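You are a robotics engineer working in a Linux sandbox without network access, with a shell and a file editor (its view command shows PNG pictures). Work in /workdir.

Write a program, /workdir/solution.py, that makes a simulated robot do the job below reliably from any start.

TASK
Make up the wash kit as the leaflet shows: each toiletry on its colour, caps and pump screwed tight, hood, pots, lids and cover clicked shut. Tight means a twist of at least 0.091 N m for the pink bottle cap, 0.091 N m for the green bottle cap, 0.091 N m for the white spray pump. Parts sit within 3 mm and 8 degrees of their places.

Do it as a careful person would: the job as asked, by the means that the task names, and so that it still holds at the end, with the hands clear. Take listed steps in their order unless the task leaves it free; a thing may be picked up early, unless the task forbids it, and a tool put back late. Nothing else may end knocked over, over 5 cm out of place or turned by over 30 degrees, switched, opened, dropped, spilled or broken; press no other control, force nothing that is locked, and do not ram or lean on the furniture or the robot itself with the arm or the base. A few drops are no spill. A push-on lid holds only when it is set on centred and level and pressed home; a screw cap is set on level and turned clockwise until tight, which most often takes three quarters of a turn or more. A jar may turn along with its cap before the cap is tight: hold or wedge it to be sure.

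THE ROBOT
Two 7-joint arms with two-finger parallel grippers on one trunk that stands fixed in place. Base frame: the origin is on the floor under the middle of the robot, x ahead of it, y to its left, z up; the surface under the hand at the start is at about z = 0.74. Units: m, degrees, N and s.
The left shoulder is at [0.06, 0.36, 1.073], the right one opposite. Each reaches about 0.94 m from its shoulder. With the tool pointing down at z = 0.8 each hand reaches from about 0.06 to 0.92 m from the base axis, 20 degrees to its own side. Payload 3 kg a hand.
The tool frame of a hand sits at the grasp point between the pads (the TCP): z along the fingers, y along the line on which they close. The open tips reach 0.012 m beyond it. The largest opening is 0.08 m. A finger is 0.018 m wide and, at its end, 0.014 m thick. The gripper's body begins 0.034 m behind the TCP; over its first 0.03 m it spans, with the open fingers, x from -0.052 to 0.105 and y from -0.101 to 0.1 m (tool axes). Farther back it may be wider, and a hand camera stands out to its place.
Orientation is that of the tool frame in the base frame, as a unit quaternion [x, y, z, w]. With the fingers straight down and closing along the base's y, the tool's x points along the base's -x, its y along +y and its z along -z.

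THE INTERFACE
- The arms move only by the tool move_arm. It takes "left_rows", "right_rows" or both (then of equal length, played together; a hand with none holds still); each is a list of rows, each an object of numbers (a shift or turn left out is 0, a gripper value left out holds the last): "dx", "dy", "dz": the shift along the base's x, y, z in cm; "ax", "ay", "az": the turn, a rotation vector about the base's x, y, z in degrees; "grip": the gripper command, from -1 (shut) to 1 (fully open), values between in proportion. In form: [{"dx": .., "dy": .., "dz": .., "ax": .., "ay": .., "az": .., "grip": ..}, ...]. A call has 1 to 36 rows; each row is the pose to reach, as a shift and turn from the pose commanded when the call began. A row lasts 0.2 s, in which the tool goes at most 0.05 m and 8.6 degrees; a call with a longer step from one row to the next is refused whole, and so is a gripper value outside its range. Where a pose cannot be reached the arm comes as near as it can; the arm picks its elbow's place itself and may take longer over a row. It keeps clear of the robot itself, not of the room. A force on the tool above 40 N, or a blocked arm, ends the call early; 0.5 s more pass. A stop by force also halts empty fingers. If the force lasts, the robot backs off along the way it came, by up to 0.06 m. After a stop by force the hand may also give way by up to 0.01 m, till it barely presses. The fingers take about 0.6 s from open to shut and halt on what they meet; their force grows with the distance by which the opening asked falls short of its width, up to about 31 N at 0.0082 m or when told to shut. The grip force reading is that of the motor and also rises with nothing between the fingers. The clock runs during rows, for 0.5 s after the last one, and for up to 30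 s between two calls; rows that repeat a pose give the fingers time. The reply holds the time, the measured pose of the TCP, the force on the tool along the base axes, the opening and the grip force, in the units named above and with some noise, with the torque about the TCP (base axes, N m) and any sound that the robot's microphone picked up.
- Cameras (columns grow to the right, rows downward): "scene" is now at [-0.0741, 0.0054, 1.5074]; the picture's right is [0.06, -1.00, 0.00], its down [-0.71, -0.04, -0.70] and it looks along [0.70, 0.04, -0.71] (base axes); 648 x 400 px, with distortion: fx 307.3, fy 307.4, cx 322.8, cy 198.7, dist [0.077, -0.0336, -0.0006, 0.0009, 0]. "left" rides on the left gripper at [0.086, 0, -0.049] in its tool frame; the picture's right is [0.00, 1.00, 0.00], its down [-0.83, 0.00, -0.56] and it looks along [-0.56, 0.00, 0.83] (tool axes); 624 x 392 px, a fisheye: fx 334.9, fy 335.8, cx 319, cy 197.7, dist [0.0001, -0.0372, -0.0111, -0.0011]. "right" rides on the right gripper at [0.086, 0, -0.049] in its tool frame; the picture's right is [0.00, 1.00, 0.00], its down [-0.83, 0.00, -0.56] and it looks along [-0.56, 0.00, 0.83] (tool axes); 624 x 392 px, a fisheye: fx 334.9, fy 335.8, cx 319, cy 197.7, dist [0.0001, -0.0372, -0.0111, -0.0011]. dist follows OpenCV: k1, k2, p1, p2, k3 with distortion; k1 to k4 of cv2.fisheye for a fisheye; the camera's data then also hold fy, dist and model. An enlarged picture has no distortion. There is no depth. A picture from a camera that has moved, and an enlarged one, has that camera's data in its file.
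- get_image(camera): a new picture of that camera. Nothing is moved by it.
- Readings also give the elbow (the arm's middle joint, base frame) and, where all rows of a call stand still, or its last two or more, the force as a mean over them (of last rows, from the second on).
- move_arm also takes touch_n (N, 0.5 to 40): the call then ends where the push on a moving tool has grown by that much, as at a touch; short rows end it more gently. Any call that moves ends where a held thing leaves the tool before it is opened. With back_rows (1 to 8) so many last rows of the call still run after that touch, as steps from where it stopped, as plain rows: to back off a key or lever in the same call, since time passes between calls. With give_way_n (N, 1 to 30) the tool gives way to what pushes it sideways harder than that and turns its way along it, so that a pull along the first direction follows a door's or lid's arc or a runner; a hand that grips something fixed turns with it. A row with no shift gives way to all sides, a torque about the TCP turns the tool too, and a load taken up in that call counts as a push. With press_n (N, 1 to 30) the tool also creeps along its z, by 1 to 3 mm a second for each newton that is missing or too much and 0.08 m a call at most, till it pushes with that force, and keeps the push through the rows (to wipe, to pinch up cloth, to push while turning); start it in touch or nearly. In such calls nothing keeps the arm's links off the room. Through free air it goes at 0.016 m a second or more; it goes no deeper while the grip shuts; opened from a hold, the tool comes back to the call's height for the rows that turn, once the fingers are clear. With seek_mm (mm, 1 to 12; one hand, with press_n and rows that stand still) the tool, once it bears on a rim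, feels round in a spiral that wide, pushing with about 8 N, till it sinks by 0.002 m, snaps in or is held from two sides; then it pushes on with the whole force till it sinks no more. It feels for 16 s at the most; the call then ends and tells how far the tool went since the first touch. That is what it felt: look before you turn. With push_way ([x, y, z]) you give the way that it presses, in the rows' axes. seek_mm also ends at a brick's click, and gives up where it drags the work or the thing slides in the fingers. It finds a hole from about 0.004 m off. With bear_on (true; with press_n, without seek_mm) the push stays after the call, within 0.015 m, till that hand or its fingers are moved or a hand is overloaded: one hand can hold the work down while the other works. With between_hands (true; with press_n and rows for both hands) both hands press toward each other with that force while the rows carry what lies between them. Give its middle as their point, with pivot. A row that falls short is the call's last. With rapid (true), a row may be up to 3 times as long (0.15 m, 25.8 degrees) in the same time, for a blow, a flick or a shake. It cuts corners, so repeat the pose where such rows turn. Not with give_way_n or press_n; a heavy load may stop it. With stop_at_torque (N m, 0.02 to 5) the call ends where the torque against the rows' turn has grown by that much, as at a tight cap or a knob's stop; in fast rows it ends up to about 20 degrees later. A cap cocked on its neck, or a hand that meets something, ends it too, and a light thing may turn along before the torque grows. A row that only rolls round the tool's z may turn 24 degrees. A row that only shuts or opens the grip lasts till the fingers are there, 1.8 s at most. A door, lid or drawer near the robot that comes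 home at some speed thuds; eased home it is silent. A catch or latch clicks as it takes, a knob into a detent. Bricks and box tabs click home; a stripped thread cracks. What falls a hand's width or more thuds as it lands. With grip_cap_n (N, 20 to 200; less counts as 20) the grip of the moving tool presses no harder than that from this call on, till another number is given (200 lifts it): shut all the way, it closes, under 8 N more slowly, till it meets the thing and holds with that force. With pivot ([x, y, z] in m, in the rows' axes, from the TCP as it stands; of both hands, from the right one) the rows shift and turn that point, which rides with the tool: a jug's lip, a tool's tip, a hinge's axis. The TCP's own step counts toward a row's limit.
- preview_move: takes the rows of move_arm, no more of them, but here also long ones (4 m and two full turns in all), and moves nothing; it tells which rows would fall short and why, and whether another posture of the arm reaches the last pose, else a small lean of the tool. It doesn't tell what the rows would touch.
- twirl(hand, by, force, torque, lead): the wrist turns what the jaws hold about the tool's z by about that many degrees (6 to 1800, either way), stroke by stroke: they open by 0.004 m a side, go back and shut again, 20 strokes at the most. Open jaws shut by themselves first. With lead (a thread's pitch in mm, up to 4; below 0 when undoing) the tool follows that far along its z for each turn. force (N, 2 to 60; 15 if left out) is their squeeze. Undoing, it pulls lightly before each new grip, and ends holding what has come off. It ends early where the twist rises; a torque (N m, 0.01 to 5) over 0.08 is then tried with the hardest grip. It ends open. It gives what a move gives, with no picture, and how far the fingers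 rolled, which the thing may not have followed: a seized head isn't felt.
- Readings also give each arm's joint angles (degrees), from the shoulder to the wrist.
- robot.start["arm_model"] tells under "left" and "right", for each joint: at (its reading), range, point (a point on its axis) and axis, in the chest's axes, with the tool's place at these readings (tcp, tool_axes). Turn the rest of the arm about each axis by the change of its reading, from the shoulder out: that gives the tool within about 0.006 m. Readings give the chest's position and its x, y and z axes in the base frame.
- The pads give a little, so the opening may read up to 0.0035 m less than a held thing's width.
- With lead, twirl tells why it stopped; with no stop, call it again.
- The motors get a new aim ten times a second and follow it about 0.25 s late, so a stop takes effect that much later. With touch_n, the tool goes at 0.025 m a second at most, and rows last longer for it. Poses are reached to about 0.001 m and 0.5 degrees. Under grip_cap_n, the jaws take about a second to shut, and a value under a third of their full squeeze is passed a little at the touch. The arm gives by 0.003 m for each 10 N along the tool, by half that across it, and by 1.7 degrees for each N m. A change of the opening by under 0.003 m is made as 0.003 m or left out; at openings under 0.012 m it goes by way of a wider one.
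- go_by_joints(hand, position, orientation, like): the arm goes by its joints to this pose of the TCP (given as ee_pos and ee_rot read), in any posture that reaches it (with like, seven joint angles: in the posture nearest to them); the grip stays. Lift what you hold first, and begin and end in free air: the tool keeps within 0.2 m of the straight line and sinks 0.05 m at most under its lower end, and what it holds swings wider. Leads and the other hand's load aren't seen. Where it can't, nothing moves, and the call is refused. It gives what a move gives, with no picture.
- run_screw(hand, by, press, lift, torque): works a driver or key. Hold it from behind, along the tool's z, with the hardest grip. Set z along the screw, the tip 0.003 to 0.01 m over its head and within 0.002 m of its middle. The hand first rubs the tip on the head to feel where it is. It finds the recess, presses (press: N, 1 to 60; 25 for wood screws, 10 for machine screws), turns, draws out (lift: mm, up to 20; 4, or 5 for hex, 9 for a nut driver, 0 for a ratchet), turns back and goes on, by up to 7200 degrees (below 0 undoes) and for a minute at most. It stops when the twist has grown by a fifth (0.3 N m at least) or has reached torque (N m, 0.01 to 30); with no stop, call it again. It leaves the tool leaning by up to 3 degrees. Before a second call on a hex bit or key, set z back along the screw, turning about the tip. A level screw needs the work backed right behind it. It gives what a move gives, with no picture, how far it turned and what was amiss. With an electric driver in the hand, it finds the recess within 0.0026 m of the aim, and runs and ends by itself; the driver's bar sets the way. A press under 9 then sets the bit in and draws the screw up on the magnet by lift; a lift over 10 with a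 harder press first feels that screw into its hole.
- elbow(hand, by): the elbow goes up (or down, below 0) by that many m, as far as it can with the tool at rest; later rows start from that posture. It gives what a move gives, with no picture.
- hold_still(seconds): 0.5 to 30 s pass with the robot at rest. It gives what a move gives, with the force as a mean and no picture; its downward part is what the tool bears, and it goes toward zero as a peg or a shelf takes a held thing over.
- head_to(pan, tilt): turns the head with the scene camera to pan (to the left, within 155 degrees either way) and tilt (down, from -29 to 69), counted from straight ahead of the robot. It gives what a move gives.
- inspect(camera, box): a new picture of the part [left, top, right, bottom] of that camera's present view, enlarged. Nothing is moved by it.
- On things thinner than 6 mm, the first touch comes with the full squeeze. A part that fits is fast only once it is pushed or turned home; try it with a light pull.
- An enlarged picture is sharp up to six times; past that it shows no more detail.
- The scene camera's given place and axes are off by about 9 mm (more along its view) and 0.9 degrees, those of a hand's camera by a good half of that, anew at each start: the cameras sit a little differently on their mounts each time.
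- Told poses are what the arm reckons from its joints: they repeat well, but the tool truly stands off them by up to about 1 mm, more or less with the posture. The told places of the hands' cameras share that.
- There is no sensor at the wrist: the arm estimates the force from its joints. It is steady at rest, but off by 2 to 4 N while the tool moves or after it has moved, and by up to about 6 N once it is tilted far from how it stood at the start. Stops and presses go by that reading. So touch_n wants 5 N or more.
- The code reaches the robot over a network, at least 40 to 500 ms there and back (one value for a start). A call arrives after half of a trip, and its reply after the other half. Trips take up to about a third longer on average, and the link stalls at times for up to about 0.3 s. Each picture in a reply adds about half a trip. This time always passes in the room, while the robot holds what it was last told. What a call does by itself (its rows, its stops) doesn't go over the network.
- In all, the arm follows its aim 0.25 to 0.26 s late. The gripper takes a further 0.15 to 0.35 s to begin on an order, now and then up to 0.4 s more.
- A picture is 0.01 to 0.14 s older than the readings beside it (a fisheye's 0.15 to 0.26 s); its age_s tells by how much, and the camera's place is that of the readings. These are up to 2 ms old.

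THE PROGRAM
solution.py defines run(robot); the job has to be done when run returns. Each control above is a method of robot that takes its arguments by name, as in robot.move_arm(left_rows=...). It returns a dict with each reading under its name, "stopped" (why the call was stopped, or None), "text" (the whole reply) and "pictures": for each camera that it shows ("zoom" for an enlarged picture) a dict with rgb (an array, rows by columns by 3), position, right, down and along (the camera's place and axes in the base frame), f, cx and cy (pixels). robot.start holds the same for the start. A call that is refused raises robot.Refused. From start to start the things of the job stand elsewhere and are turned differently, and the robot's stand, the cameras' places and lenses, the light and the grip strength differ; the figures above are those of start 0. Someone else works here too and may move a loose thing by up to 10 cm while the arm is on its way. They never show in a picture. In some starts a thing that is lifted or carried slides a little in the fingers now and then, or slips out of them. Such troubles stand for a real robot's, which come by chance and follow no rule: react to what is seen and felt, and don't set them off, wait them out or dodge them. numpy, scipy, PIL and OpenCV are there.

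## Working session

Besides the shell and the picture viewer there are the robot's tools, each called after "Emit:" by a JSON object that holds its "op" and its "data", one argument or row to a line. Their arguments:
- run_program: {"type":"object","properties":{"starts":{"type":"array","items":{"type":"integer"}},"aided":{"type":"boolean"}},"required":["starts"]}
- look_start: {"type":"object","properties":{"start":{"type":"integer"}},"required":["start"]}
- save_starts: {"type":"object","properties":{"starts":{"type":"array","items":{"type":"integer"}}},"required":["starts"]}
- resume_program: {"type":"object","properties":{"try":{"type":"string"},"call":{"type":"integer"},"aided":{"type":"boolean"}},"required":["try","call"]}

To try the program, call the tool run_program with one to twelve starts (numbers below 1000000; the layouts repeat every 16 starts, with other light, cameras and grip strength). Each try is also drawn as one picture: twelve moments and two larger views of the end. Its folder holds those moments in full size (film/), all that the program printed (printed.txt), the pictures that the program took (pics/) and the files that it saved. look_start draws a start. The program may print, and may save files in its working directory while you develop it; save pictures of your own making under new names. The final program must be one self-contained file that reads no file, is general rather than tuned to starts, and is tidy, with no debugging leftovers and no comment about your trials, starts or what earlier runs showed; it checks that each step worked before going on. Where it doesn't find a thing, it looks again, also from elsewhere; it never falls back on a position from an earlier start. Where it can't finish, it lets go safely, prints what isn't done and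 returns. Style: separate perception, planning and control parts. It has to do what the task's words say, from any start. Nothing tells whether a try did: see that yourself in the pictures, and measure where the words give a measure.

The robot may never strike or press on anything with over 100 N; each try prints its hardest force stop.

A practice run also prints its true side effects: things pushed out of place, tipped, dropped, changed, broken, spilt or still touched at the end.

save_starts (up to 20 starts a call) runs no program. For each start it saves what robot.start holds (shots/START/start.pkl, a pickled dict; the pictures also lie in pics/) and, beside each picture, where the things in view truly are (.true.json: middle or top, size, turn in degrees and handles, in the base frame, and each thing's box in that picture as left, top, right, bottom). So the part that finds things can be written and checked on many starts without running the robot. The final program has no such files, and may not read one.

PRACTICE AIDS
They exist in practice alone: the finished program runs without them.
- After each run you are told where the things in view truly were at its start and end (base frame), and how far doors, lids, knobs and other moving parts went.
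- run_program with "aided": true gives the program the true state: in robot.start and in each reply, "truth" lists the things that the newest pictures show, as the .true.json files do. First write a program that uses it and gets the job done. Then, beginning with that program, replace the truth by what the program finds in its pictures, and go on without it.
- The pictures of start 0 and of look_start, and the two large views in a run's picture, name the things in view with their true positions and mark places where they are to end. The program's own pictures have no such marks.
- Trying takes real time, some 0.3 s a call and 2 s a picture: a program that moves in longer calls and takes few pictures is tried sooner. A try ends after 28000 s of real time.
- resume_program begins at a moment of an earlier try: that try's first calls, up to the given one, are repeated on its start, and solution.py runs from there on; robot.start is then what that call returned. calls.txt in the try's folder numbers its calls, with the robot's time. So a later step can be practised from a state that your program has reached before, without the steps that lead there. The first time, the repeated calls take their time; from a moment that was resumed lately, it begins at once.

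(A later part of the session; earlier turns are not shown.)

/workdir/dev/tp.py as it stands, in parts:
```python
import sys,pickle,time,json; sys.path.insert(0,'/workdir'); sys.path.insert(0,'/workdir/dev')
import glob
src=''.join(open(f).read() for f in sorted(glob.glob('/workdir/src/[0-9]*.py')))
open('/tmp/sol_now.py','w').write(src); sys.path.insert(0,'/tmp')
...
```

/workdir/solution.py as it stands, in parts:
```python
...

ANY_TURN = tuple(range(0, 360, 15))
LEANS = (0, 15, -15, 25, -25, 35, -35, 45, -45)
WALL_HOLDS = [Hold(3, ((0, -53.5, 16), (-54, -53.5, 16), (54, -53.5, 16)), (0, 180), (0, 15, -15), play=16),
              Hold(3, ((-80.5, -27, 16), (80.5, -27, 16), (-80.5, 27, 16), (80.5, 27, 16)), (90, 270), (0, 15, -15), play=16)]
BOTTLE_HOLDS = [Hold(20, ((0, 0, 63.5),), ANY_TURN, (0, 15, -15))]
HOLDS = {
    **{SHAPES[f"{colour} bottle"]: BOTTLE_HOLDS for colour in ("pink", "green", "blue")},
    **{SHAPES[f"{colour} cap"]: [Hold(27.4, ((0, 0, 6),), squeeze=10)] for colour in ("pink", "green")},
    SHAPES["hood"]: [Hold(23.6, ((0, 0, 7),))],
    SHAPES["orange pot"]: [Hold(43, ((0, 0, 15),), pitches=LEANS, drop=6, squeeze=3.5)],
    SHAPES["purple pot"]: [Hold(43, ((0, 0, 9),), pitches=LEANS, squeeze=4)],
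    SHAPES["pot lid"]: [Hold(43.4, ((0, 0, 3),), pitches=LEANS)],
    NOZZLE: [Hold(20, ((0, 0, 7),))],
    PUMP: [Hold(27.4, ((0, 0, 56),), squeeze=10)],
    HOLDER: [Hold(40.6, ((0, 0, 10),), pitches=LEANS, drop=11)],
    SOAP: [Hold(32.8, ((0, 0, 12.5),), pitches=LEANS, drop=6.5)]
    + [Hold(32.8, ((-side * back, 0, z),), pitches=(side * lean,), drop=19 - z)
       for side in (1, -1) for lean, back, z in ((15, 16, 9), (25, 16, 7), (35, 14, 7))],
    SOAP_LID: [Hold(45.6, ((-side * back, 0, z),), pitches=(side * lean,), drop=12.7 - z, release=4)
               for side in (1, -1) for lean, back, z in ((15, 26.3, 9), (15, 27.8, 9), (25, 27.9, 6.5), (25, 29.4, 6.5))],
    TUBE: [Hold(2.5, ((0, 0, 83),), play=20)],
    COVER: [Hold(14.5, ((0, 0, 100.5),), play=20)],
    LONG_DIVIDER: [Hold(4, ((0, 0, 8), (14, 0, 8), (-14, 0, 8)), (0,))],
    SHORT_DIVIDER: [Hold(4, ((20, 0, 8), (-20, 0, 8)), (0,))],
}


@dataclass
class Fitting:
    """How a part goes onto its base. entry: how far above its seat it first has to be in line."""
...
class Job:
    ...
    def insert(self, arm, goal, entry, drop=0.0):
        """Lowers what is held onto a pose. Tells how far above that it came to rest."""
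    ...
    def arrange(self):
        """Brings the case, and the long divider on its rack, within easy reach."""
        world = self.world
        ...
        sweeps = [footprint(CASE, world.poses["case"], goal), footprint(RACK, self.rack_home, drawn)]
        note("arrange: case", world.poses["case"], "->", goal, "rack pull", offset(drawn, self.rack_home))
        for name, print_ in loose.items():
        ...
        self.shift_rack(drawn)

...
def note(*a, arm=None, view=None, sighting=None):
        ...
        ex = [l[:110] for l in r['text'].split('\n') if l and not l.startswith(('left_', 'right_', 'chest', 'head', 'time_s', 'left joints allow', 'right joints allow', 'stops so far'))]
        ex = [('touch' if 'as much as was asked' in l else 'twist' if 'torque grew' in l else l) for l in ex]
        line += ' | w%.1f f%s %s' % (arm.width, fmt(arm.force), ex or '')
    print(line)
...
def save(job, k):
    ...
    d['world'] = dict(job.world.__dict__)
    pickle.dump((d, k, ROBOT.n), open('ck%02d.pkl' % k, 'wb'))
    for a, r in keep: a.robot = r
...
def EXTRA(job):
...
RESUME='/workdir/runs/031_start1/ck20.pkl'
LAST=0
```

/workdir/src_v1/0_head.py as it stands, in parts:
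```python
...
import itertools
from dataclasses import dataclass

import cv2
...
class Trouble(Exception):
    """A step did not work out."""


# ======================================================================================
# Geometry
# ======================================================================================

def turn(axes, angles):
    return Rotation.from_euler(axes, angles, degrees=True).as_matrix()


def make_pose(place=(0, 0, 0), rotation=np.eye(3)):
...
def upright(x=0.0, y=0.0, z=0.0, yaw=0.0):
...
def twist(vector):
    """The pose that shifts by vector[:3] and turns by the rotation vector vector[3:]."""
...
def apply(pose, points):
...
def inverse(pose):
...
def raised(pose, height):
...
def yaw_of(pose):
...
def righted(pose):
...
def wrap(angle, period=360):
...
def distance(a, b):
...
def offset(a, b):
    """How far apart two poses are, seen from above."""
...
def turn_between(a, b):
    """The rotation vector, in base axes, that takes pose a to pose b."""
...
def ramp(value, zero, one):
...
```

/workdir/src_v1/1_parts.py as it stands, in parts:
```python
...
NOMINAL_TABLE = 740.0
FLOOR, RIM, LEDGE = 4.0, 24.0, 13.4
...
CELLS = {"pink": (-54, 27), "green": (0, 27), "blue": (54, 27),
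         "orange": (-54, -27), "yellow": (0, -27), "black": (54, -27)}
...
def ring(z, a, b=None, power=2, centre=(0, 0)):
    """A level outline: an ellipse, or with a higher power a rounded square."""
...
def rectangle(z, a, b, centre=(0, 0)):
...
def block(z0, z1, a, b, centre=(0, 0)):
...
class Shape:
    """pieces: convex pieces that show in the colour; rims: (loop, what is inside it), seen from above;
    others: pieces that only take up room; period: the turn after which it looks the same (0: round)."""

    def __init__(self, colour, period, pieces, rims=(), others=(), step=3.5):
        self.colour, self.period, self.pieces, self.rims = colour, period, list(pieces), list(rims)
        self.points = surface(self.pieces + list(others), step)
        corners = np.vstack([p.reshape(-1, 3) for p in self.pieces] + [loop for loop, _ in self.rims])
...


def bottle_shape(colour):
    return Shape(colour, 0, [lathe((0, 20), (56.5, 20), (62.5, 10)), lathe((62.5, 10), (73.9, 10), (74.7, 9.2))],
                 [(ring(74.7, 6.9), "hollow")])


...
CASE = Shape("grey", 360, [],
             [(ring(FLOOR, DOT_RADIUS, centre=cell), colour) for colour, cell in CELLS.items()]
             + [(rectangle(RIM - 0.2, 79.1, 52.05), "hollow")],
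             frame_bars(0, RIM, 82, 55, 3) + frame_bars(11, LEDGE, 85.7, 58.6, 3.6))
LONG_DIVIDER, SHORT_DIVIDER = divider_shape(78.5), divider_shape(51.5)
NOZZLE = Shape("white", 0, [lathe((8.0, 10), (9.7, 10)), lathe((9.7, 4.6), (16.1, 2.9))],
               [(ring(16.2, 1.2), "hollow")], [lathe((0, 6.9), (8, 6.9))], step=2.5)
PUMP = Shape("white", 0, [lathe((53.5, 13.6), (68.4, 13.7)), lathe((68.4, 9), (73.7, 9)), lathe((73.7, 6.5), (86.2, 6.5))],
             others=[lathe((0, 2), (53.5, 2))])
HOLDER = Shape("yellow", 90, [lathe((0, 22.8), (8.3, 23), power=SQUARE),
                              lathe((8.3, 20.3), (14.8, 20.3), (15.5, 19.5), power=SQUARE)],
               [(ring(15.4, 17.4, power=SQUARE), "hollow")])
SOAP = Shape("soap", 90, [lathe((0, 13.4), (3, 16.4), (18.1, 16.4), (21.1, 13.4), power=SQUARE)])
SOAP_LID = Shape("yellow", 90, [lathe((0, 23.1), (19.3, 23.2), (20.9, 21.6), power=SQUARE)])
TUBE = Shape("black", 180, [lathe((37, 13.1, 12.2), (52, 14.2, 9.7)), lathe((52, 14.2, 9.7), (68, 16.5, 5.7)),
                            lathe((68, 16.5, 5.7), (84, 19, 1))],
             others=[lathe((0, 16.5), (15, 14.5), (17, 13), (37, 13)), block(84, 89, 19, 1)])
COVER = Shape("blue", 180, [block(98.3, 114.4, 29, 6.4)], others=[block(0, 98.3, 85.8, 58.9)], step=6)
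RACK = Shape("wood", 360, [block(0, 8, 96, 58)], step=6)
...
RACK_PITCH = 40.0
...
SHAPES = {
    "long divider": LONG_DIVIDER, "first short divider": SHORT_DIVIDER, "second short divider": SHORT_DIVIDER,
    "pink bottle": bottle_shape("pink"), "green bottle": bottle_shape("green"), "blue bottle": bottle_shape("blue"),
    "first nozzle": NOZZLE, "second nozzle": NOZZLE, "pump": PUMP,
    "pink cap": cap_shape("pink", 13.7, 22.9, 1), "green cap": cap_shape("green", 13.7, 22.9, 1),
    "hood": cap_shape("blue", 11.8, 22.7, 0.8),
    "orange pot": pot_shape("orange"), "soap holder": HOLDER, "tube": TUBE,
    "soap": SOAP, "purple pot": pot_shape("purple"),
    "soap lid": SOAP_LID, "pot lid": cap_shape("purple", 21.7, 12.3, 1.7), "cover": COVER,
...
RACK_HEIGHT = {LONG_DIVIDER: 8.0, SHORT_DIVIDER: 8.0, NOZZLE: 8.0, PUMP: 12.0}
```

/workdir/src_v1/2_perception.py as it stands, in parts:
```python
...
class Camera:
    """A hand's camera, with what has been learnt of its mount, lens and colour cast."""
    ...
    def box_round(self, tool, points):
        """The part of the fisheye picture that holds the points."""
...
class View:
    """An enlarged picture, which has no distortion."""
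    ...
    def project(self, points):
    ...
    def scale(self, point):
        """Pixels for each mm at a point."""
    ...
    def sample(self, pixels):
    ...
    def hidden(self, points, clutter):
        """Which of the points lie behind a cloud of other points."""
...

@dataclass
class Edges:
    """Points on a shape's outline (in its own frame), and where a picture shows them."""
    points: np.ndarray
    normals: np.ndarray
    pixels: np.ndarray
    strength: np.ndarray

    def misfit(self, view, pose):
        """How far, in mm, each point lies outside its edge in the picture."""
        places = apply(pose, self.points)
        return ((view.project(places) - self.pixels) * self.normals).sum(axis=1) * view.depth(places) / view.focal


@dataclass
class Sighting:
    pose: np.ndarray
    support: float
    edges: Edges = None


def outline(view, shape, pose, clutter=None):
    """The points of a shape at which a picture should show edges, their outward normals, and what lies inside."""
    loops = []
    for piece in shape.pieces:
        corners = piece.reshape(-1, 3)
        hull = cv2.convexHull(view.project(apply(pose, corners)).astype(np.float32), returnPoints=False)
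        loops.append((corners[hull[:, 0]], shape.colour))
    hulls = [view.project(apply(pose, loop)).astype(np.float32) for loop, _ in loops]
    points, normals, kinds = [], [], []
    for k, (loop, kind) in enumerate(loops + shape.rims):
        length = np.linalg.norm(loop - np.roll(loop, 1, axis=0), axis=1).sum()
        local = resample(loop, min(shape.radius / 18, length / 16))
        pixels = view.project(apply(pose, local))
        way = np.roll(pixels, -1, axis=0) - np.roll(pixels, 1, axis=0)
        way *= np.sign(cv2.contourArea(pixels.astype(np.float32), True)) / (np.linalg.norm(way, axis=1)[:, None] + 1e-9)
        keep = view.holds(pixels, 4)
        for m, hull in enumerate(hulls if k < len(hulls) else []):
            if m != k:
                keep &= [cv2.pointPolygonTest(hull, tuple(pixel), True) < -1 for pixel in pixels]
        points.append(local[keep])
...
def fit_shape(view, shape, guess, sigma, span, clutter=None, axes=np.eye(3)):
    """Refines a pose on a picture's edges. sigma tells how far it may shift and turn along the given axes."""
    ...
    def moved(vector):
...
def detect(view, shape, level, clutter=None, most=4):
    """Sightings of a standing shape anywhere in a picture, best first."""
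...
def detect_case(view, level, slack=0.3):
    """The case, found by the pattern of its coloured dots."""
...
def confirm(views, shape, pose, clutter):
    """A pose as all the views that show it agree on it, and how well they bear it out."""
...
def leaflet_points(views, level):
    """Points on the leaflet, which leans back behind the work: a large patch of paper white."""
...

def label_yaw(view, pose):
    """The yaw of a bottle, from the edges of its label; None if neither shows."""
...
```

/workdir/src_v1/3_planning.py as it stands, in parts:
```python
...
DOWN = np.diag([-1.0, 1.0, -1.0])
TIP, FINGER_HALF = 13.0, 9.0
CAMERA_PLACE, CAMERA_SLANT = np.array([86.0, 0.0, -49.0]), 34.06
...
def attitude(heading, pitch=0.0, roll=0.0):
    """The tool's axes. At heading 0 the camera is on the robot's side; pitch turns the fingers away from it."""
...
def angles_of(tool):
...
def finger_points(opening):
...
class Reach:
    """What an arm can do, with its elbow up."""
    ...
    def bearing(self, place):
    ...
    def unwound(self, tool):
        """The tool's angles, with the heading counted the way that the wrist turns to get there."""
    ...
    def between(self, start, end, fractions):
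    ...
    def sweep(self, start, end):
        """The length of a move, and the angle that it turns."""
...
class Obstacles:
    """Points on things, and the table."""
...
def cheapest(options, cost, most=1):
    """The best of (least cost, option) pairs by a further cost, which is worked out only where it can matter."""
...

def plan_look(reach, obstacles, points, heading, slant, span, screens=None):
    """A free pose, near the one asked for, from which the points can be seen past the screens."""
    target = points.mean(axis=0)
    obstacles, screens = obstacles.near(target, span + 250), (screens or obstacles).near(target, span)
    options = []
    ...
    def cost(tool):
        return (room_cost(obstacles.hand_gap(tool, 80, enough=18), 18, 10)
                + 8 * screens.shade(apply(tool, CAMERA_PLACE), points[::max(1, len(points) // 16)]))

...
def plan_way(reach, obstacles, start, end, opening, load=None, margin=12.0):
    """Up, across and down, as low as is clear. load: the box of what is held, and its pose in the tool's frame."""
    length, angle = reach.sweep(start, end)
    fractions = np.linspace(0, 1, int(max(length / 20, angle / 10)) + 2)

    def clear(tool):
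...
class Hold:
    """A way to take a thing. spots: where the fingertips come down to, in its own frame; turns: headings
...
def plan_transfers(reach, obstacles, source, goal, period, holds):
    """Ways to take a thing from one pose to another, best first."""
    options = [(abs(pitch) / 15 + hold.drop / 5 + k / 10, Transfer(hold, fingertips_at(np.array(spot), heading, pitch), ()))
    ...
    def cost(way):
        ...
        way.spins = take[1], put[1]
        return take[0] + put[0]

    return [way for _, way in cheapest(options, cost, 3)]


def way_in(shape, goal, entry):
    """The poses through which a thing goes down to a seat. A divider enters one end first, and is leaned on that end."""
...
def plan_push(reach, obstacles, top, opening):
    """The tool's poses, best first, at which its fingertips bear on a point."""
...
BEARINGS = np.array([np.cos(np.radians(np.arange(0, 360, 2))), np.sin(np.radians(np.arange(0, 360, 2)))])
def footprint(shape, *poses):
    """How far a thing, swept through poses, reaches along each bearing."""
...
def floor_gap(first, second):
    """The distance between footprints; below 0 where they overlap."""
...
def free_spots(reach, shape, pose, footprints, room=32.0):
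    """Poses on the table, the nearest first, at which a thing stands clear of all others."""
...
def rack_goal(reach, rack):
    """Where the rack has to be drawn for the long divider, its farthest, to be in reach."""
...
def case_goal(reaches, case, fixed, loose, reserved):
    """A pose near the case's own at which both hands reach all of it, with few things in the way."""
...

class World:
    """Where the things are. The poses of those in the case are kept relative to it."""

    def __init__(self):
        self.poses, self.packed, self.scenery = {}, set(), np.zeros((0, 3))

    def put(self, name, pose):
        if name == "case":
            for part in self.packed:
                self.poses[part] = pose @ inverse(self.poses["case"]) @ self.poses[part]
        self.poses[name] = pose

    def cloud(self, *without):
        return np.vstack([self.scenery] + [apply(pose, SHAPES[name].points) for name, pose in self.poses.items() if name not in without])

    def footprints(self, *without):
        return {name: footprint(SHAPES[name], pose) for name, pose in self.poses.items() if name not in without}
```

```bash
cd /workdir; python3 - <<'EOF'
import re
p='src/0_head.py'; s=open(p).read()
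s=s.replace('from dataclasses import dataclass\n','from dataclasses import dataclass, replace\n')
s=s.replace('''    """A step did not work out."""
''','''    """A step did not work out."""


class Missing(Trouble):
    """A thing is not where it was."""

    def __init__(self, name):
        super().__init__(f"the {name} is not where it was")
        self.name = name
''')
open(p,'w').write(s)

p='src/1_parts.py'; s=open(p).read()
s=s.replace('''    others: pieces that only take up room; period: the turn after which it looks the same (0: round)."""

    def __init__(self, colour, period, pieces, rims=(), others=(), step=3.5):
        self.colour, self.period, self.pieces, self.rims = colour, period, list(pieces), list(rims)
''','''    others: pieces that only take up room; period: the turn after which its outline is the same (0: round);
    faced: it has a front all the same."""

    def __init__(self, colour, period, pieces, rims=(), others=(), step=3.5, faced=False):
        self.colour, self.period, self.pieces, self.rims = colour, period, list(pieces), list(rims)
        self.symmetry = 360 if faced else period
''')
s=s.replace('''[(ring(74.7, 6.9), "hollow")])''','''[(ring(74.7, 6.9), "hollow")], faced=True)''')
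s=s.replace('''block(84, 89, 19, 1)])''','''block(84, 89, 19, 1)], faced=True)''')
s=s.rstrip('\n')+'''


@dataclass
class Fitting:
    """How a part goes onto its base. entry: how far above its seat it has to be in line; rest: how far above
    it it lies before it is fastened; handle: the part by which it can be lifted afterwards, with all under it."""
    base: str
    seat: np.ndarray
    entry: float
    fastening: str = None
    rest: float = 0.0
    handle: str = None


def in_cell(colour, handle=None):
    return Fitting("case", upright(*CELLS[colour], FLOOR), RIM - FLOOR, handle=handle)


FITTINGS = {
    "long divider": Fitting("case", upright(z=FLOOR), RIM - FLOOR),
    "first short divider": Fitting("case", upright(-27, 0, FLOOR, 90), RIM - FLOOR),
    "second short divider": Fitting("case", upright(27, 0, FLOOR, 90), RIM - FLOOR),
    "pink bottle": in_cell("pink"), "green bottle": in_cell("green"), "blue bottle": in_cell("blue"),
    "first nozzle": Fitting("pink bottle", upright(z=66.7), 8, "push", 1),
    "second nozzle": Fitting("green bottle", upright(z=66.7), 8, "push", 1),
    "pump": Fitting("blue bottle", upright(z=9.5), 66, "screw", 5, "pump"),
    "pink cap": Fitting("pink bottle", upright(z=63), 20, "screw", 5.5, "pink cap"),
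    "green cap": Fitting("green bottle", upright(z=63), 20, "screw", 5.5, "green cap"),
    "hood": Fitting("pump", upright(z=68.4), 18, "click", 1, "hood"),
    "soap holder": in_cell("yellow"), "orange pot": in_cell("orange"), "tube": in_cell("black", "tube"),
    "soap": Fitting("soap holder", upright(z=2), 14),
    "purple pot": Fitting("orange pot", upright(z=20.3), 6, "click", 1, "purple pot"),
    "soap lid": Fitting("soap holder", upright(z=8.3), 15, "press", 1),
    "pot lid": Fitting("purple pot", upright(z=20.3), 6, "press", 1, "purple pot"),
    "cover": Fitting("case", upright(z=LEDGE), 92, "click", 1.3),
}


'''
open(p,'w').write(s)

p='src/3_planning.py'; s=open(p).read()
s=s.replace('''    """Up, across and down, as low as is clear. load: the box of what is held, and its pose in the tool's frame."""
    length, angle = reach.sweep(start, end)
''','''    """Up, across and down. load: the box of what is held, and its pose in the tool's frame. A load is carried
    as low as is clear; an empty hand that goes far stays above anything that may stand on the table."""
    length, angle = reach.sweep(start, end)
    if not load and offset(start, end) > 150:
        obstacles = Obstacles(obstacles.points, obstacles.table + TUBE.height)
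''')
a=s.index('@dataclass\nclass Transfer'); 
s=s[:a]+'''ANY_TURN = tuple(range(0, 360, 15))
LEANS = (0, 15, -15, 25, -25, 35, -35, 45, -45)
WALL_HOLDS = [Hold(3, ((0, -53.5, 16), (-54, -53.5, 16), (54, -53.5, 16)), (0, 180), (0, 15, -15), play=16),
              Hold(3, ((-80.5, -27, 16), (80.5, -27, 16), (-80.5, 27, 16), (80.5, 27, 16)), (90, 270), (0, 15, -15), play=16)]
RACK_HOLDS = [Hold(4, ((0, 0, 8),), (0, 180), (0, 15, -15))]
HOLDS = {
    **{SHAPES[f"{colour} bottle"]: [Hold(20, ((0, 0, 63.5),), ANY_TURN, (0, 15, -15, 25, -25))] for colour in ("pink", "green", "blue")},
    **{SHAPES[f"{colour} cap"]: [Hold(27.4, ((0, 0, 6),), squeeze=10)] for colour in ("pink", "green")},
    SHAPES["hood"]: [Hold(23.6, ((0, 0, 7),))],
    SHAPES["orange pot"]: [Hold(43, ((0, 0, 15),), pitches=LEANS, drop=6, squeeze=3.5)],
    SHAPES["purple pot"]: [Hold(43, ((0, 0, 9),), pitches=LEANS, squeeze=4)],
    SHAPES["pot lid"]: [Hold(43.4, ((0, 0, 2.5),), pitches=LEANS)],
    NOZZLE: [Hold(20, ((0, 0, 7),))],
    PUMP: [Hold(27.4, ((0, 0, 56),), squeeze=10)],
    HOLDER: [Hold(40.6, ((0, 0, 10),), pitches=LEANS, drop=11)],
    SOAP: [Hold(32.8, ((0, 0, 12.5),), pitches=LEANS, drop=6.5)]
    + [Hold(32.8, ((-side * back, 0, z),), pitches=(side * lean,), drop=19 - z)
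       for side in (1, -1) for lean, back, z in ((15, 16, 9), (25, 16, 7), (35, 14, 7))],
    SOAP_LID: [Hold(45.5, ((-side * back, 0, 6.5),), pitches=(side * 25,), drop=6.2, squeeze=2.5, release=0)
               for side in (1, -1) for back in (23.4, 24.2, 25)],
    TUBE: [Hold(2.5, ((0, 0, 83),), (0, 180), (0, 15, -15), play=20)],
    COVER: [Hold(14.5, ((0, 0, 100.5),), play=20)],
    LONG_DIVIDER: [Hold(4, ((0, 0, 8), (14, 0, 8), (-14, 0, 8)))],
    SHORT_DIVIDER: [Hold(4, ((20, 0, 8), (-20, 0, 8)))],
}
ROOM_FOR_SOAP_LID = upright(-2.7, 2.7)  # the pots wait there, off the middle of their cell


'''+s[a:]
s=s.replace('''    """Ways to take a thing from one pose to another, best first."""''','''    """Ways to take a thing from one pose to another, each after its cost, best first."""''')
s=s.replace('''        return take[0] + put[0]

    return [way for _, way in cheapest(options, cost, 3)]
''','''        return take[0] + put[0] + (period > 0 and take[1] != put[1])

    return cheapest(options, cost, 3)
''')
a=s.index('class World:')
s=s[:a]+'''class World:
    """Where the things are, and which sits on which."""

    def __init__(self):
        self.poses, self.bases, self.scenery = {}, {}, np.zeros((0, 3))

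    def is_packed(self, name):
        return name in FITTINGS and self.bases.get(name) == FITTINGS[name].base

    def foot(self, name):
        """The lowest part of the stack that a part belongs to."""
        return self.foot(self.bases[name]) if self.bases.get(name) in FITTINGS else name

    def riders(self, name):
        return [rider for part, base in self.bases.items() if base == name for rider in (part, *self.riders(part))]

    def stack(self, name):
        return [self.foot(name), *self.riders(self.foot(name))]

    def put(self, name, pose):
        """Moves a thing, with all that is fixed to it or sits on it."""
        change = pose @ inverse(self.poses.setdefault(name, pose))
        for part in self.stack(name):
            self.poses[part] = change @ self.poses[part]

    def height(self, name):
        """How far above the table a thing stands."""
        if self.is_packed(name):
            return self.height(self.bases[name]) + FITTINGS[name].seat[2, 3]
        return RACK_HEIGHT[SHAPES[name]] if name in self.bases else 0.0

    def standing(self, name, table):
        pose = self.poses[name]
        return upright(*pose[:2, 3], table + self.height(name), yaw_of(pose))

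    def seat(self, name):
        """Where a part belongs, as its base stands now."""
        base = FITTINGS[name].base
        yaw = yaw_of(self.poses[base if SHAPES[base].period else "case"])
        if base != "case" and SHAPES[base].period:
            yaw = yaw_of(self.poses["case"]) + wrap(yaw - yaw_of(self.poses["case"]), SHAPES[base].period)
        return upright(*self.poses[base][:3, 3], yaw) @ FITTINGS[name].seat

    def cloud(self, *without):
        return np.vstack([self.scenery] + [apply(pose, SHAPES[name].points) for name, pose in self.poses.items() if name not in without])

    def footprints(self, *without):
        return {name: footprint(SHAPES[name], pose) for name, pose in self.poses.items() if name not in without}


'''
open(p,'w').write(s)
EOF
cat > src/4_control.py <<'EOF'
# ======================================================================================
# Control
# ======================================================================================

DEAD_BAND = np.array([0.65, 0.65, 0.65, 0.3, 0.3, 0.3])
GIVE, DRIFT = 0.62, 0.11  # mm for each newton of downward push: upward, and away from the shoulder


@dataclass
class Grasp:
    """What a hand holds. taken, pose: the thing in the tool's frame, at first and now; source: where it stood."""
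    name: str
    hold: Hold
    source: np.ndarray
    width: float
    taken: np.ndarray
    pose: np.ndarray
    first_look: np.ndarray = None


class Arm:
    """One arm with its gripper and camera. centre: where along the tool's y the fingers truly meet."""

    def __init__(self, robot, side):
        self.robot, self.side = robot, side
        self.reach = Reach(1 if side == "left" else -1)
        self.grasp, self.clicked = None, False
        self.read(robot.start)
        self.camera = Camera(robot.start["pictures"][side], self.pose)
        self.aim, self.table, self.centres = self.pose, NOMINAL_TABLE, []

    @property
    def centre(self):
        return float(np.median(self.centres or [0]))

    def read(self, reply):
        def value(name):
            return np.array(reply[f"{self.side}_{name}"], float)

        self.pose = make_pose(1000 * value("ee_pos"), Rotation.from_quat(value("ee_rot")).as_matrix())
        self.width, self.squeeze = 1000 * float(value("gripper_width")), float(value("gripper_force"))
        self.force, self.reply, self.stopped = value("wrist_force"), reply, reply["stopped"]
        self.clicked |= any(sound in str(reply.get("heard")) for sound in ("click", "snap"))

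    def reckon(self, aim):
        """Keeps track of the commanded pose, which the arm follows within a dead band."""
        gap = 0.9 * np.clip(np.r_[(aim - self.pose)[:3, 3], turn_between(self.pose, aim)], -DEAD_BAND, DEAD_BAND)
        self.aim = make_pose(self.pose[:3, 3] + gap[:3], twist(gap)[:3, :3] @ self.pose[:3, :3])

    def row(self, pose):
        steps = (*(pose - self.aim)[:3, 3] / 10, *turn_between(self.aim, pose))
        return dict(zip(("dx", "dy", "dz", "ax", "ay", "az"), map(float, steps)))

    def play(self, poses, opening=None, wait=0, **options):
        rows = [self.row(pose) for pose in poses]
        if opening is not None:
            rows[wait]["grip"] = float(np.clip(opening / 40 - 1, -1, 1))
        self.read(self.robot.move_arm(**{f"{self.side}_rows": rows}, **options))
        self.reckon(poses[-1])
        if any("out of reach" in key for key in self.reply):
            raise Trouble(f"the {self.side} hand fell short")
        if self.grasp and opening is None and "left the tool" in str(self.stopped):
            raise Missing(self.grasp.name)

    def can_reach(self, corners):
        poses = [pose for start, end in zip([self.aim] + corners, corners)
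                 for pose in self.reach.between(start, end, np.linspace(0, 1, 2 + int(self.reach.sweep(start, end)[1] / 60))[1:])]
        reply = self.robot.preview_move(**{f"{self.side}_rows": [self.row(pose) for pose in poses]})
        return not any("fall short" in key for key in reply)

    def move(self, *corners, speed=200.0, opening=None):
        """Goes through poses in straight, eased lines, in free air. The fingers move from the first pose on."""
        poses, wait = [], None
        for start, end in zip((self.aim,) + corners, corners):
            length, angle = self.reach.sweep(start, end)
            if length + angle > 0.05:
                count = int(np.ceil(max(length / speed * 5, angle / 7.5) + 1.05))
                pace = np.minimum(np.minimum(np.arange(1, count + 1), np.arange(count, 0, -1)), 2.0)
                poses += self.reach.between(start, end, np.cumsum(pace) / pace.sum())
            wait = len(poses) if wait is None else wait
        poses.append(corners[-1])
        for first in range(0, len(poses), 36):
            self.play(poses[first:first + 36], opening if first <= wait < first + 36 else None, wait - first)
            if self.stopped:
                raise Trouble(f"the {self.side} hand was stopped: {self.stopped}")

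    def settle(self, pose, within=0.35, aside=3.0):
        """Comes up to a pose afresh until the dead band leaves the tool close to it."""
        for attempt in range(5):
            if offset(self.pose, pose) < within:
                break
            self.play([upright(*aside * turn("z", 45 + 90 * attempt)[:2, 0], 3) @ pose, pose, pose])

    def feel(self, *corners, speed=12.0, force=6.0):
        """Goes slowly through poses, or until it touches. Tells whether it touched."""
        poses = []
        for start, end in zip((self.aim,) + corners, corners):
            count = int(np.clip(np.ceil(distance(start, end) / speed * 5), 2, 36 // len(corners)))
            poses += self.reach.between(start, end, np.linspace(0, 1, count + 1)[1:])
        self.play(poses, touch_n=force)
        return bool(self.stopped)

    def grip(self, opening):
        self.play([self.aim], opening)

    def bear(self, poses, force, **options):
        """Goes through poses, whatever their height, while it pushes down."""
        inward = -DRIFT * force * turn("z", self.reach.bearing(self.pose[:3, 3]))[:2, 0]
        poses = [upright(*inward, self.aim[2, 3] - pose[2, 3]) @ pose for pose in poses]
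        self.play(poses, press_n=force, push_way=[0, 0, -1], **options)
        if not self.stopped:
            self.aim = raised(poses[-1], self.pose[2, 3] - GIVE * self.force[2] - poses[-1][2, 3])

    def ease(self, pose):
        """Takes the push off again."""
        self.bear([pose] * 6, 4)
        self.play([raised(pose, self.pose[2, 3] - pose[2, 3])])

    def look(self, points):
        """An enlarged picture that holds the points."""
        reply = self.robot.inspect(camera=self.side, box=self.camera.box_round(self.pose, points))
        return View(reply["pictures"]["zoom"], self.camera)

    def in_view(self):
        """Points on what the hand itself brings into its camera's view."""
        held = [apply(self.grasp.pose, SHAPES[self.grasp.name].points)] if self.grasp else []
        return apply(self.pose, np.vstack([finger_points(self.width)] + held))


class Crew:
    """The two arms, which take turns over the table."""

    def __init__(self, robot, world):
        self.arms = self.left, self.right = Arm(robot, "left"), Arm(robot, "right")
        self.world, self.busy = world, None

    def obstacles(self, arm, *without):
        return Obstacles(self.world.cloud(*without), arm.table)

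    def use(self, arm):
        """Makes way for an arm by parking the other."""
        if self.busy not in (None, arm):
            self.park(self.busy)
        self.busy = arm
        return arm

    def arm_for(self, y):
        return self.use(self.left if y > 0 else self.right)

    def park(self, arm):
        self.fly(arm, make_pose((470, 420 * arm.reach.sign, 1000), DOWN))

    def travel(self, arm, goal, opening=None):
        held = [arm.grasp.name] if arm.grasp else []
        load = arm.grasp and (SHAPES[arm.grasp.name].box, arm.grasp.pose)
        arm.move(*plan_way(arm.reach, self.obstacles(arm, *held), arm.aim, goal, max(arm.width, opening or 0), load), opening=opening)

    def fly(self, arm, goal):
        """Moves to a high pose, above all that may stand on the table."""
        height = max(arm.aim[2, 3], goal[2, 3])
        arm.move(raised(arm.aim, height - arm.aim[2, 3]), raised(goal, height - goal[2, 3]), goal)


SEARCH_ORDER = ("cover", "pink bottle", "green bottle", "blue bottle", "long divider", "first short divider",
                "second short divider", "tube", "orange pot", "purple pot", "pot lid", "soap holder", "soap lid", "soap",
                "pump", "pink cap", "green cap", "hood", "first nozzle", "second nozzle")
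OVERVIEWS = ((830, 290, 0, 30), (640, 370, 0, 25), (620, 130, 0, 25), (730, 0, -20, 34))  # x, y, heading, slant
FURTHER_VIEWS = ((760, 110, -70, 25), (590, 130, 70, 20), (600, 420, -70, 20), (780, 400, 50, 28))
CALIBRATION = ((70, 40, 260, 0), (20, 48, 290, 0), (0, 34, 340, 130), (0, 34, 340, -130),  # swing, slant, span, aside
               (-40, 25, 240, 0), (-85, 42, 270, 0), (-130, 25, 250, 0), (-175, 10, 260, 0))
SLIDING = (3, 0.3, 3, 0.2, 5, 0.5)


def surroundings(points, margin):
    """The corners of an upright prism that holds the points with a margin."""
    low, high = points.min(axis=0), points.max(axis=0)
    around = np.vstack([points[:, :2] + margin * way for way in BEARINGS.T[::15]])
    around = cv2.convexHull(around.astype(np.float32))[:, 0]
    return np.vstack([np.c_[around, np.full(len(around), z)] for z in (low[2], high[2] + margin / 2)])


class Lookout:
    """Takes the hands' cameras to where they see things, and keeps the world up to date."""

    def __init__(self, crew):
        self.crew, self.world = crew, crew.world

    def overview(self, arm, x, y, heading, slant):
        patch = rectangle(arm.table + 20, 150, 150, (x, y))
        self.crew.fly(arm, plan_look(arm.reach, Obstacles(np.zeros((0, 3)), arm.table + 115), patch, heading, slant, 380))
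        return arm.look(patch)

    def calibration_views(self, arm, case):
        high = Obstacles(np.zeros((0, 3)), arm.table + 115)
        corners, views = apply(case, CASE.corners), []
        for swing, slant, span, aside in CALIBRATION:
            heading = arm.reach.bearing(case[:3, 3]) + swing * arm.reach.sign
            self.crew.fly(arm, plan_look(arm.reach, high, corners + aside * attitude(heading)[:, 1], heading, slant, span))
            views.append(arm.look(surroundings(corners, 18)))
        return views

    def calibrate(self, arm, views, slack):
        for first in (True, False):
            sightings = [(view, detect_case(view, arm.table, 15 if first else 1)) for view in views]
            sightings = [(view, s) for view, s in sightings if s and s.support > 0.75]
            if len(sightings) < 4:
                raise Trouble("the case is not seen well enough")
            case, error = calibrate(arm.camera, sightings, arm.table, slack)
            arm.table = case[2, 3]
        note("calibrated", arm.side, len(sightings), case, error, arm.camera.mount_error[:3, 3], arm.camera.focus)
        self.world.put("case", case)

    def identify(self, views, name, level):
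        """Looks for a thing in views, and notes it if it is borne out."""
        shape = SHAPES[name]
        clutter, taken = self.world.cloud("cover"), self.world.footprints("rack", "stand").values()
        places = []
        for sighting in sorted((s for view in views for s in detect(view, shape, level + RACK_HEIGHT.get(shape, 0))),
                               key=lambda s: -s.support):
            print_ = footprint(shape, sighting.pose)
            if (sighting.support > 0.55 and 480 < sighting.pose[0, 3] < 980 and all(offset(sighting.pose, p) > 5 for p in places)
                    and all(floor_gap(print_, other) > -3 for other in taken)):
                places.append(sighting.pose)
        best = max((confirm(views, shape, pose, clutter) for pose in places[:6]), key=lambda s: s.support, default=None)
        note("  identified", name, best and best.pose, best and best.support, name=name, pose=best and best.pose)
        if best and best.support > 0.62:
            self.world.put(name, best.pose)
        return name in self.world.poses

    def place_boards(self, level):
        """Works out where the dividers' rack and the nozzles' stand are from what they hold."""
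        poses = self.world.poses
        long, names = poses["long divider"], ("first short divider", "second short divider")
        shorts = sorted((poses[name] for name in names), key=lambda pose: offset(pose, long))
        poses.update(zip(names, shorts))
        rack = long if apply(inverse(long), shorts[0][:3, 3])[1] < 0 else long @ upright(yaw=180)
        poses["rack"] = raised(rack @ upright(y=-RACK_PITCH), level - rack[2, 3])
        along = poses["pump"][:2, 3] - (poses["first nozzle"][:2, 3] + poses["second nozzle"][:2, 3]) / 2
        poses["stand"] = upright(*poses["pump"][:2, 3], level, np.degrees(np.arctan2(along[1], along[0]))) @ upright(x=-67)
        self.world.bases = {name: "rack" if "divider" in name else "stand" for name in FITTINGS if SHAPES[name] in RACK_HEIGHT}

    def survey(self):
        """Finds all things, and calibrates each camera on the case and on a touch of the table."""
        wide, close = {}, {}
        for arm in self.crew.arms[::-1]:
            sign = self.crew.use(arm).reach.sign
            wide[arm] = [self.overview(arm, x, y * sign, heading * sign, slant) for x, y, heading, slant in OVERVIEWS]
            case = detect_case(wide[arm][-1], arm.table, 15)
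            close[arm] = self.calibration_views(arm, case.pose)
            self.calibrate(arm, wide[arm] + close[arm], 3)
        views, level = sum(wide.values(), []), np.mean([arm.table for arm in self.crew.arms])
        self.world.scenery = leaflet_points(views, level)
        for name in [name for name in SEARCH_ORDER if not self.identify(views, name, level)]:
            self.search(name)
        self.place_boards(level)
        for arm in self.crew.arms:
            self.touch_table(self.crew.use(arm))
            self.calibrate(arm, wide[arm] + close[arm], 0.1)

    def touch_table(self, arm):
        spots = free_spots(arm.reach, SOAP, upright(640, 100 * arm.reach.sign, arm.table), self.world.footprints().values(), 15)
        for spot in spots[:40:4]:
            for tool in plan_push(arm.reach, self.crew.obstacles(arm), spot[:3, 3] + (0, 0, 5), 0)[:1]:
                self.crew.travel(arm, tool, 0)
                if arm.feel(raised(tool, -11), speed=8):
                    corner = apply(arm.pose, [(x, 0, TIP) for x in (-FINGER_HALF, FINGER_HALF)])
                    note("touched", arm.side, corner[:, 2].min(), arm.table, spot)
                    arm.table = corner[:, 2].min()
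                return

    def search(self, name):
        """Looks for a thing round where it was last seen, then all over the table from several sides."""
        last = self.world.poses.pop(name, None)
        spots = [] if last is None else [(*last[:2, 3], heading, 22) for heading in (0, 70, -70)]
        spots += [(x, y * sign, heading * sign, slant) for sign in (1, -1) for x, y, heading, slant in FURTHER_VIEWS + OVERVIEWS]
        for x, y, heading, slant in spots:
            arm = self.crew.arm_for(y or 1)
            view = self.overview(arm, x, y, heading, slant)
            note("  search", name, view=view)
            if self.identify([view], name, arm.table):
                return
        raise Trouble(f"the {name} is nowhere to be seen")

    def view_of(self, arm, names, swing=0.0):
        """A close view of things, in which the first is hidden least."""
        corners = [apply(self.world.poses[name], SHAPES[name].corners) for name in names]
        whole = np.vstack(corners)
        span = max(150, 1.1 * np.linalg.norm(np.ptp(whole, axis=0)))
        heading = swing + (yaw_of(self.world.poses["case"]) + 90 if "case" in names else arm.reach.bearing(whole.mean(axis=0)))
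        screens = self.crew.obstacles(arm, "case", *self.world.stack(names[0]))
        self.crew.travel(arm, plan_look(arm.reach, self.crew.obstacles(arm), whole, heading, CAMERA_SLANT, span, screens, corners[0]))
        return arm.look(surroundings(whole, 14))

    def sight(self, arm, view, name, shift=10.0, span=5.0):
        """Fits a thing near its known pose, and notes the pose if the picture bears it out."""
        shape, guess = SHAPES[name], self.world.standing(name, arm.table)
        hidden_by = [self.world.cloud("cover", *[name] * (name != "case"), *[arm.grasp.name] if arm.grasp else []), arm.in_view()]
        sighting = fit_shape(view, shape, guess, standing(shape, shift), span, np.vstack(hidden_by))
        note("  saw", name, sighting.pose, sighting.support, "moved", (sighting.pose - guess)[:3, 3], wrap(yaw_of(sighting.pose) - yaw_of(guess)),
             view=view, sighting=sighting, name=name, pose=sighting.pose)
        if sighting.support > 0.5:
            self.world.put(name, righted(sighting.pose))
        return sighting.support > 0.5

    def measure(self, arm, *names):
        """Finds the exact poses of things that stand together, from close by."""
        for swing in (0, 60, -60):
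            view = self.view_of(arm, names, swing)
            lost = [name for name in names[::-1] if not self.sight(arm, view, name)]
            if not lost:
                return view
        raise Missing(lost[0])

    def read_label(self, arm, name, view):
        """Finds which way a bottle faces, from more sides if need be."""
        for swing in (-100, 100, 180, None):
            pose = self.world.poses[name]
            yaw = label_yaw(view, pose, np.vstack([self.world.cloud(*self.world.stack(name)), arm.in_view()]))
            note("  label", name, yaw, name=name, pose=None if yaw is None else upright(*pose[:3, 3], yaw))
            if yaw is not None:
                return self.world.put(name, upright(*pose[:3, 3], yaw))
            if swing is not None:
                view = self.view_of(arm, [name], swing)

    def glance(self, arm, name, about=None):
        """Makes sure, from where the hand is, that a thing has not been moved."""
        points = apply(self.world.poses[name], SHAPES[name].corners) if about is None else rectangle(about[2], 45, 45, about)
        return self.sight(arm, arm.look(surroundings(points, 10)), name, 0.7, 3)

    def watch_hold(self, arm):
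        """Looks at what the hand holds: how it sits when it has just been taken, and later whether it has slid."""
        grasp, shape = arm.grasp, SHAPES[arm.grasp.name]
        view = arm.look(surroundings(apply(arm.pose @ grasp.taken, shape.corners), 10))
        tool = view.told @ inverse(arm.camera.told_mount)
        fingers = apply(tool, finger_points(arm.width))
        if grasp.first_look is None:
            sighting = fit_shape(view, shape, tool @ grasp.taken, (1, 1, 0.25, 0.1, 0.5, 0.3), 3, fingers, turn("z", angles_of(tool)[0]))
            note("  in hand", grasp.name, sighting.support, *change_in_hand(shape, grasp.taken, inverse(tool) @ sighting.pose), view=view, sighting=sighting)
            if sighting.support > 0.5:
                grasp.taken = grasp.pose = inverse(tool) @ sighting.pose
                arm.centres.append(apply(grasp.taken, apply(inverse(grasp.taken), (0, 0, 0)) * (1, 1, 1))[1] if False else grasp_centre(grasp, shape))
        sighting = fit_shape(view, shape, tool @ grasp.taken, SLIDING, 5, fingers, tool[:3, :3])
        seen = inverse(tool) @ sighting.pose
        if grasp.first_look is None:
            grasp.first_look = seen
            return
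        shift, tip = change_in_hand(shape, grasp.first_look, seen)
        note("  carried", grasp.name, sighting.support, shift, tip, view=view, sighting=sighting)
        if sighting.support > 0.45 and (np.linalg.norm(shift) > 1.2 or abs(tip[1]) > 1.5):
            note("  SLID")
            grasp.pose = seen @ inverse(grasp.first_look) @ grasp.taken


def change_in_hand(shape, before, after):
    """How far the middle of a thing has shifted, and how it has turned."""
    return apply(after, shape.middle) - apply(before, shape.middle), turn_between(before, after)


STROKE, SCREW_TWIST = 240, 0.2
PUSHES = (8, 14, 19, 23, 27, 30)
NUDGES = ((0, 0), (0, 0), (1.2, 0), (-1.2, 0), (0, 1.2), (0, -1.2))


class Handler:
    """Takes, carries, fits and fastens things."""

    def __init__(self, crew, lookout):
        self.crew, self.lookout, self.world = crew, lookout, crew.world

    def transfers(self, arm, name, goal, holds, symmetry, along=()):
        obstacles = self.crew.obstacles(arm, *self.world.stack(name), *along)
        return plan_transfers(arm.reach, obstacles, self.world.poses[name], goal, symmetry, holds)

    def choose(self, arm, name, goal, holds, symmetry, along=()):
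        """The best transfer that the arm itself agrees to."""
        for cost, way in self.transfers(arm, name, goal, holds, symmetry, along):
            take, put = (pose @ upright(yaw=spin) @ way.grasp for pose, spin in zip((self.world.poses[name], goal), way.spins))
            if arm.can_reach([raised(take, 100), take, raised(take, 100), raised(put, 100), put]):
                note("  plan", name, arm.side, cost, "take", angles_of(take), "put", angles_of(put), "at", way.grasp[:3, 3], "drop", way.hold.drop)
                return way
        raise Trouble(f"there is no way to take the {name}")

    def take(self, arm, name, way):
        """Closes the fingers on a thing, and notes how it sits in them."""
        def source():
            return self.world.poses[name] @ upright(yaw=way.spins[0])

        hold, grasp = way.hold, way.grasp @ upright(y=-arm.centre)
        self.crew.travel(arm, raised(source() @ grasp, 25), hold.width + hold.play)
        if not self.lookout.glance(arm, name):
            raise Missing(name)
        tool = source() @ grasp
        arm.move(raised(tool, 12), speed=100)
        if arm.feel(tool, speed=25, force=8) and arm.feel(tool, force=8):
            note("  met", (arm.pose - tool)[:3, 3], arm=arm)
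            raise Trouble(f"the fingers met something beside the {name}")
        error = apply(inverse(tool), arm.pose[:3, 3])
        arm.grip(hold.width - hold.squeeze)
        note("  took", name, "error", error, arm.squeeze, arm=arm)
        if not hold.width - 3.5 < arm.width < hold.width + 2.5 or arm.squeeze < 5:
            arm.grip(hold.width + hold.play)
            raise Trouble(f"the fingers did not close on the {name}")
        in_hand = upright(-error[0], 0, -error[2]) @ inverse(grasp)
        arm.grasp = Grasp(name, hold, source(), arm.width, in_hand, in_hand)

    def let_go(self, arm):
        hold, arm.grasp = arm.grasp.hold, None
        arm.grip(max(hold.width + hold.release, arm.width + 4))

    def drag(self, arm, name, goal, holds, along=()):
        """Slides a thing over the table."""
        self.take(arm, name, self.choose(arm, name, goal, holds, 360, along))
        tool = goal @ inverse(arm.grasp.pose)
        arm.move(raised(tool, arm.aim[2, 3] - tool[2, 3]), speed=50)
        self.let_go(arm)

    def shift(self, arm, name, goal):
        """Lifts a packed stack by one of its parts, just off the floor, and sets it down close by."""
        shape = SHAPES[name]
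        holds = [replace(hold, turns=hold.turns if shape.period else ANY_TURN) for hold in HOLDS[shape]]
        self.take(arm, name, self.choose(arm, name, goal, holds, 360))
        self.lookout.watch_hold(arm)
        tool = righted(goal) @ inverse(arm.grasp.pose)
        arm.move(raised(arm.aim, 2), raised(tool, 2), speed=60)
        arm.settle(raised(tool, 2), 0.45, 0)
        arm.feel(raised(tool, -0.5))
        note("  shifted", (arm.pose - tool)[:3, 3], arm=arm)
        self.world.put(name, goal)
        self.let_go(arm)

    def carry(self, arm, goal, entry):
        """Brings what has just been taken over a pose."""
        self.lookout.watch_hold(arm)
        self.crew.travel(arm, raised(goal, entry + 20) @ inverse(arm.grasp.pose))
        self.lookout.watch_hold(arm)

    def lower(self, arm, goal, entry, rest=0.0, drop=0.0):
        """Lowers what is held to a pose. Where it lands on an edge, it tries again a little to each side."""
        arm.clicked = False
        for nudge in NUDGES:
            aimed = upright(*nudge) @ goal
            tool = aimed @ inverse(arm.grasp.pose)
            path = [pose @ inverse(arm.grasp.pose) for pose in way_in(SHAPES[arm.grasp.name], aimed, entry)]
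            arm.move(path[0], speed=80)
            arm.settle(path[0])
            note("  over", (arm.pose - path[0])[:3, 3], turn_between(path[0], arm.pose))
            arm.feel(*path[1:], raised(tool, drop or -3))
            note("  lowered", (arm.pose - tool)[:3, 3], turn_between(tool, arm.pose), arm=arm)
            if arm.pose[2, 3] - tool[2, 3] > max(rest, drop) + 1.5:
                arm.feel(raised(tool, drop)) if drop else arm.bear([tool] * 6, 9)
                note("  urged", (arm.pose - tool)[:3, 3], arm=arm)
            if arm.pose[2, 3] - tool[2, 3] < max(rest, drop) + 2:
                return tool
            arm.move(raised(arm.pose, 4), speed=40)
        raise Trouble(f"the {arm.grasp.name} does not go in")

    def push(self, arm, tool, forces):
        """Pushes down ever harder, until something clicks."""
        for force in forces:
            if not arm.clicked:
                arm.bear([tool] * 6, force)
                note("  pressed", force, (arm.pose - tool)[:3, 3], arm=arm)
        arm.ease(tool)

    def press_home(self, arm, name, opening=0.0):
        """Presses on the top of a part with the fingertips."""
        top = apply(self.world.poses[name], (0, 0, SHAPES[name].height))
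        for tool in plan_push(arm.reach, self.crew.obstacles(arm, *self.world.stack(name)), top, opening):
            if arm.can_reach([raised(tool, 60), tool]):
                note("  push", angles_of(tool))
                tool = tool @ upright(y=-arm.centre)
                self.crew.travel(arm, raised(tool, 18), opening)
                arm.feel(raised(tool, -2))
                note("  touched", (arm.pose - tool)[:3, 3], arm=arm)
                return self.push(arm, tool, PUSHES)

    def screw(self, arm, goal):
        """Turns what is held clockwise under a push that keeps the bottle still, until the twist rises twice running."""
        height = inverse(arm.grasp.taken)[2, 3]
        axis = apply(arm.grasp.taken, (0, 0, height))

        def tool(heading):
            return make_pose(goal[:3, 3] + (0, 0, height), attitude(heading)) @ upright(*-axis)

        middle = arm.reach.bearing(goal[:3, 3]) - 45 * arm.reach.sign
        heading, turned, stops = arm.reach.unwound(arm.pose)[0], 0, 0
        straight = arm.grasp.pose is arm.grasp.taken
        while stops < 2 and turned < 1200:
            if heading < middle - STROKE / 2 + 30 or not straight:
                arm.ease(tool(heading) if straight else arm.pose)
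                arm.grip(arm.grasp.hold.width + 9)
                level = raised(tool(heading), max(0, 5.5 - turned / 130))
                arm.move(level)
                heading, straight = middle + STROKE / 2, True
                arm.move(raised(tool(heading), level[2, 3] - tool(heading)[2, 3]))
                arm.grip(0)
            push = 20 if turned < 900 else 30
            arm.bear([tool(heading)] * 4, push)
            arm.bear([tool(h) for h in np.arange(heading - 7, middle - STROKE / 2, -7)], push, stop_at_torque=SCREW_TWIST)
            advance = heading - arm.reach.unwound(arm.pose)[0]
            stops = bool(arm.stopped) * (1 + stops * (advance < 25))
            heading, turned = heading - advance, turned + advance
            note("  turned", turned, stops, (arm.pose - tool(heading))[:3, 3], arm=arm)
        above = arm.pose[2, 3] - tool(heading)[2, 3]
        arm.ease(tool(heading))
        if above > 2.5:
            raise Trouble(f"the {arm.grasp.name} does not screw down")

    def put_back(self, arm):
        """Returns what the hand holds to where it was taken from."""
        tool = arm.grasp.source @ inverse(arm.grasp.pose)
        if offset(arm.pose, tool) > 8:
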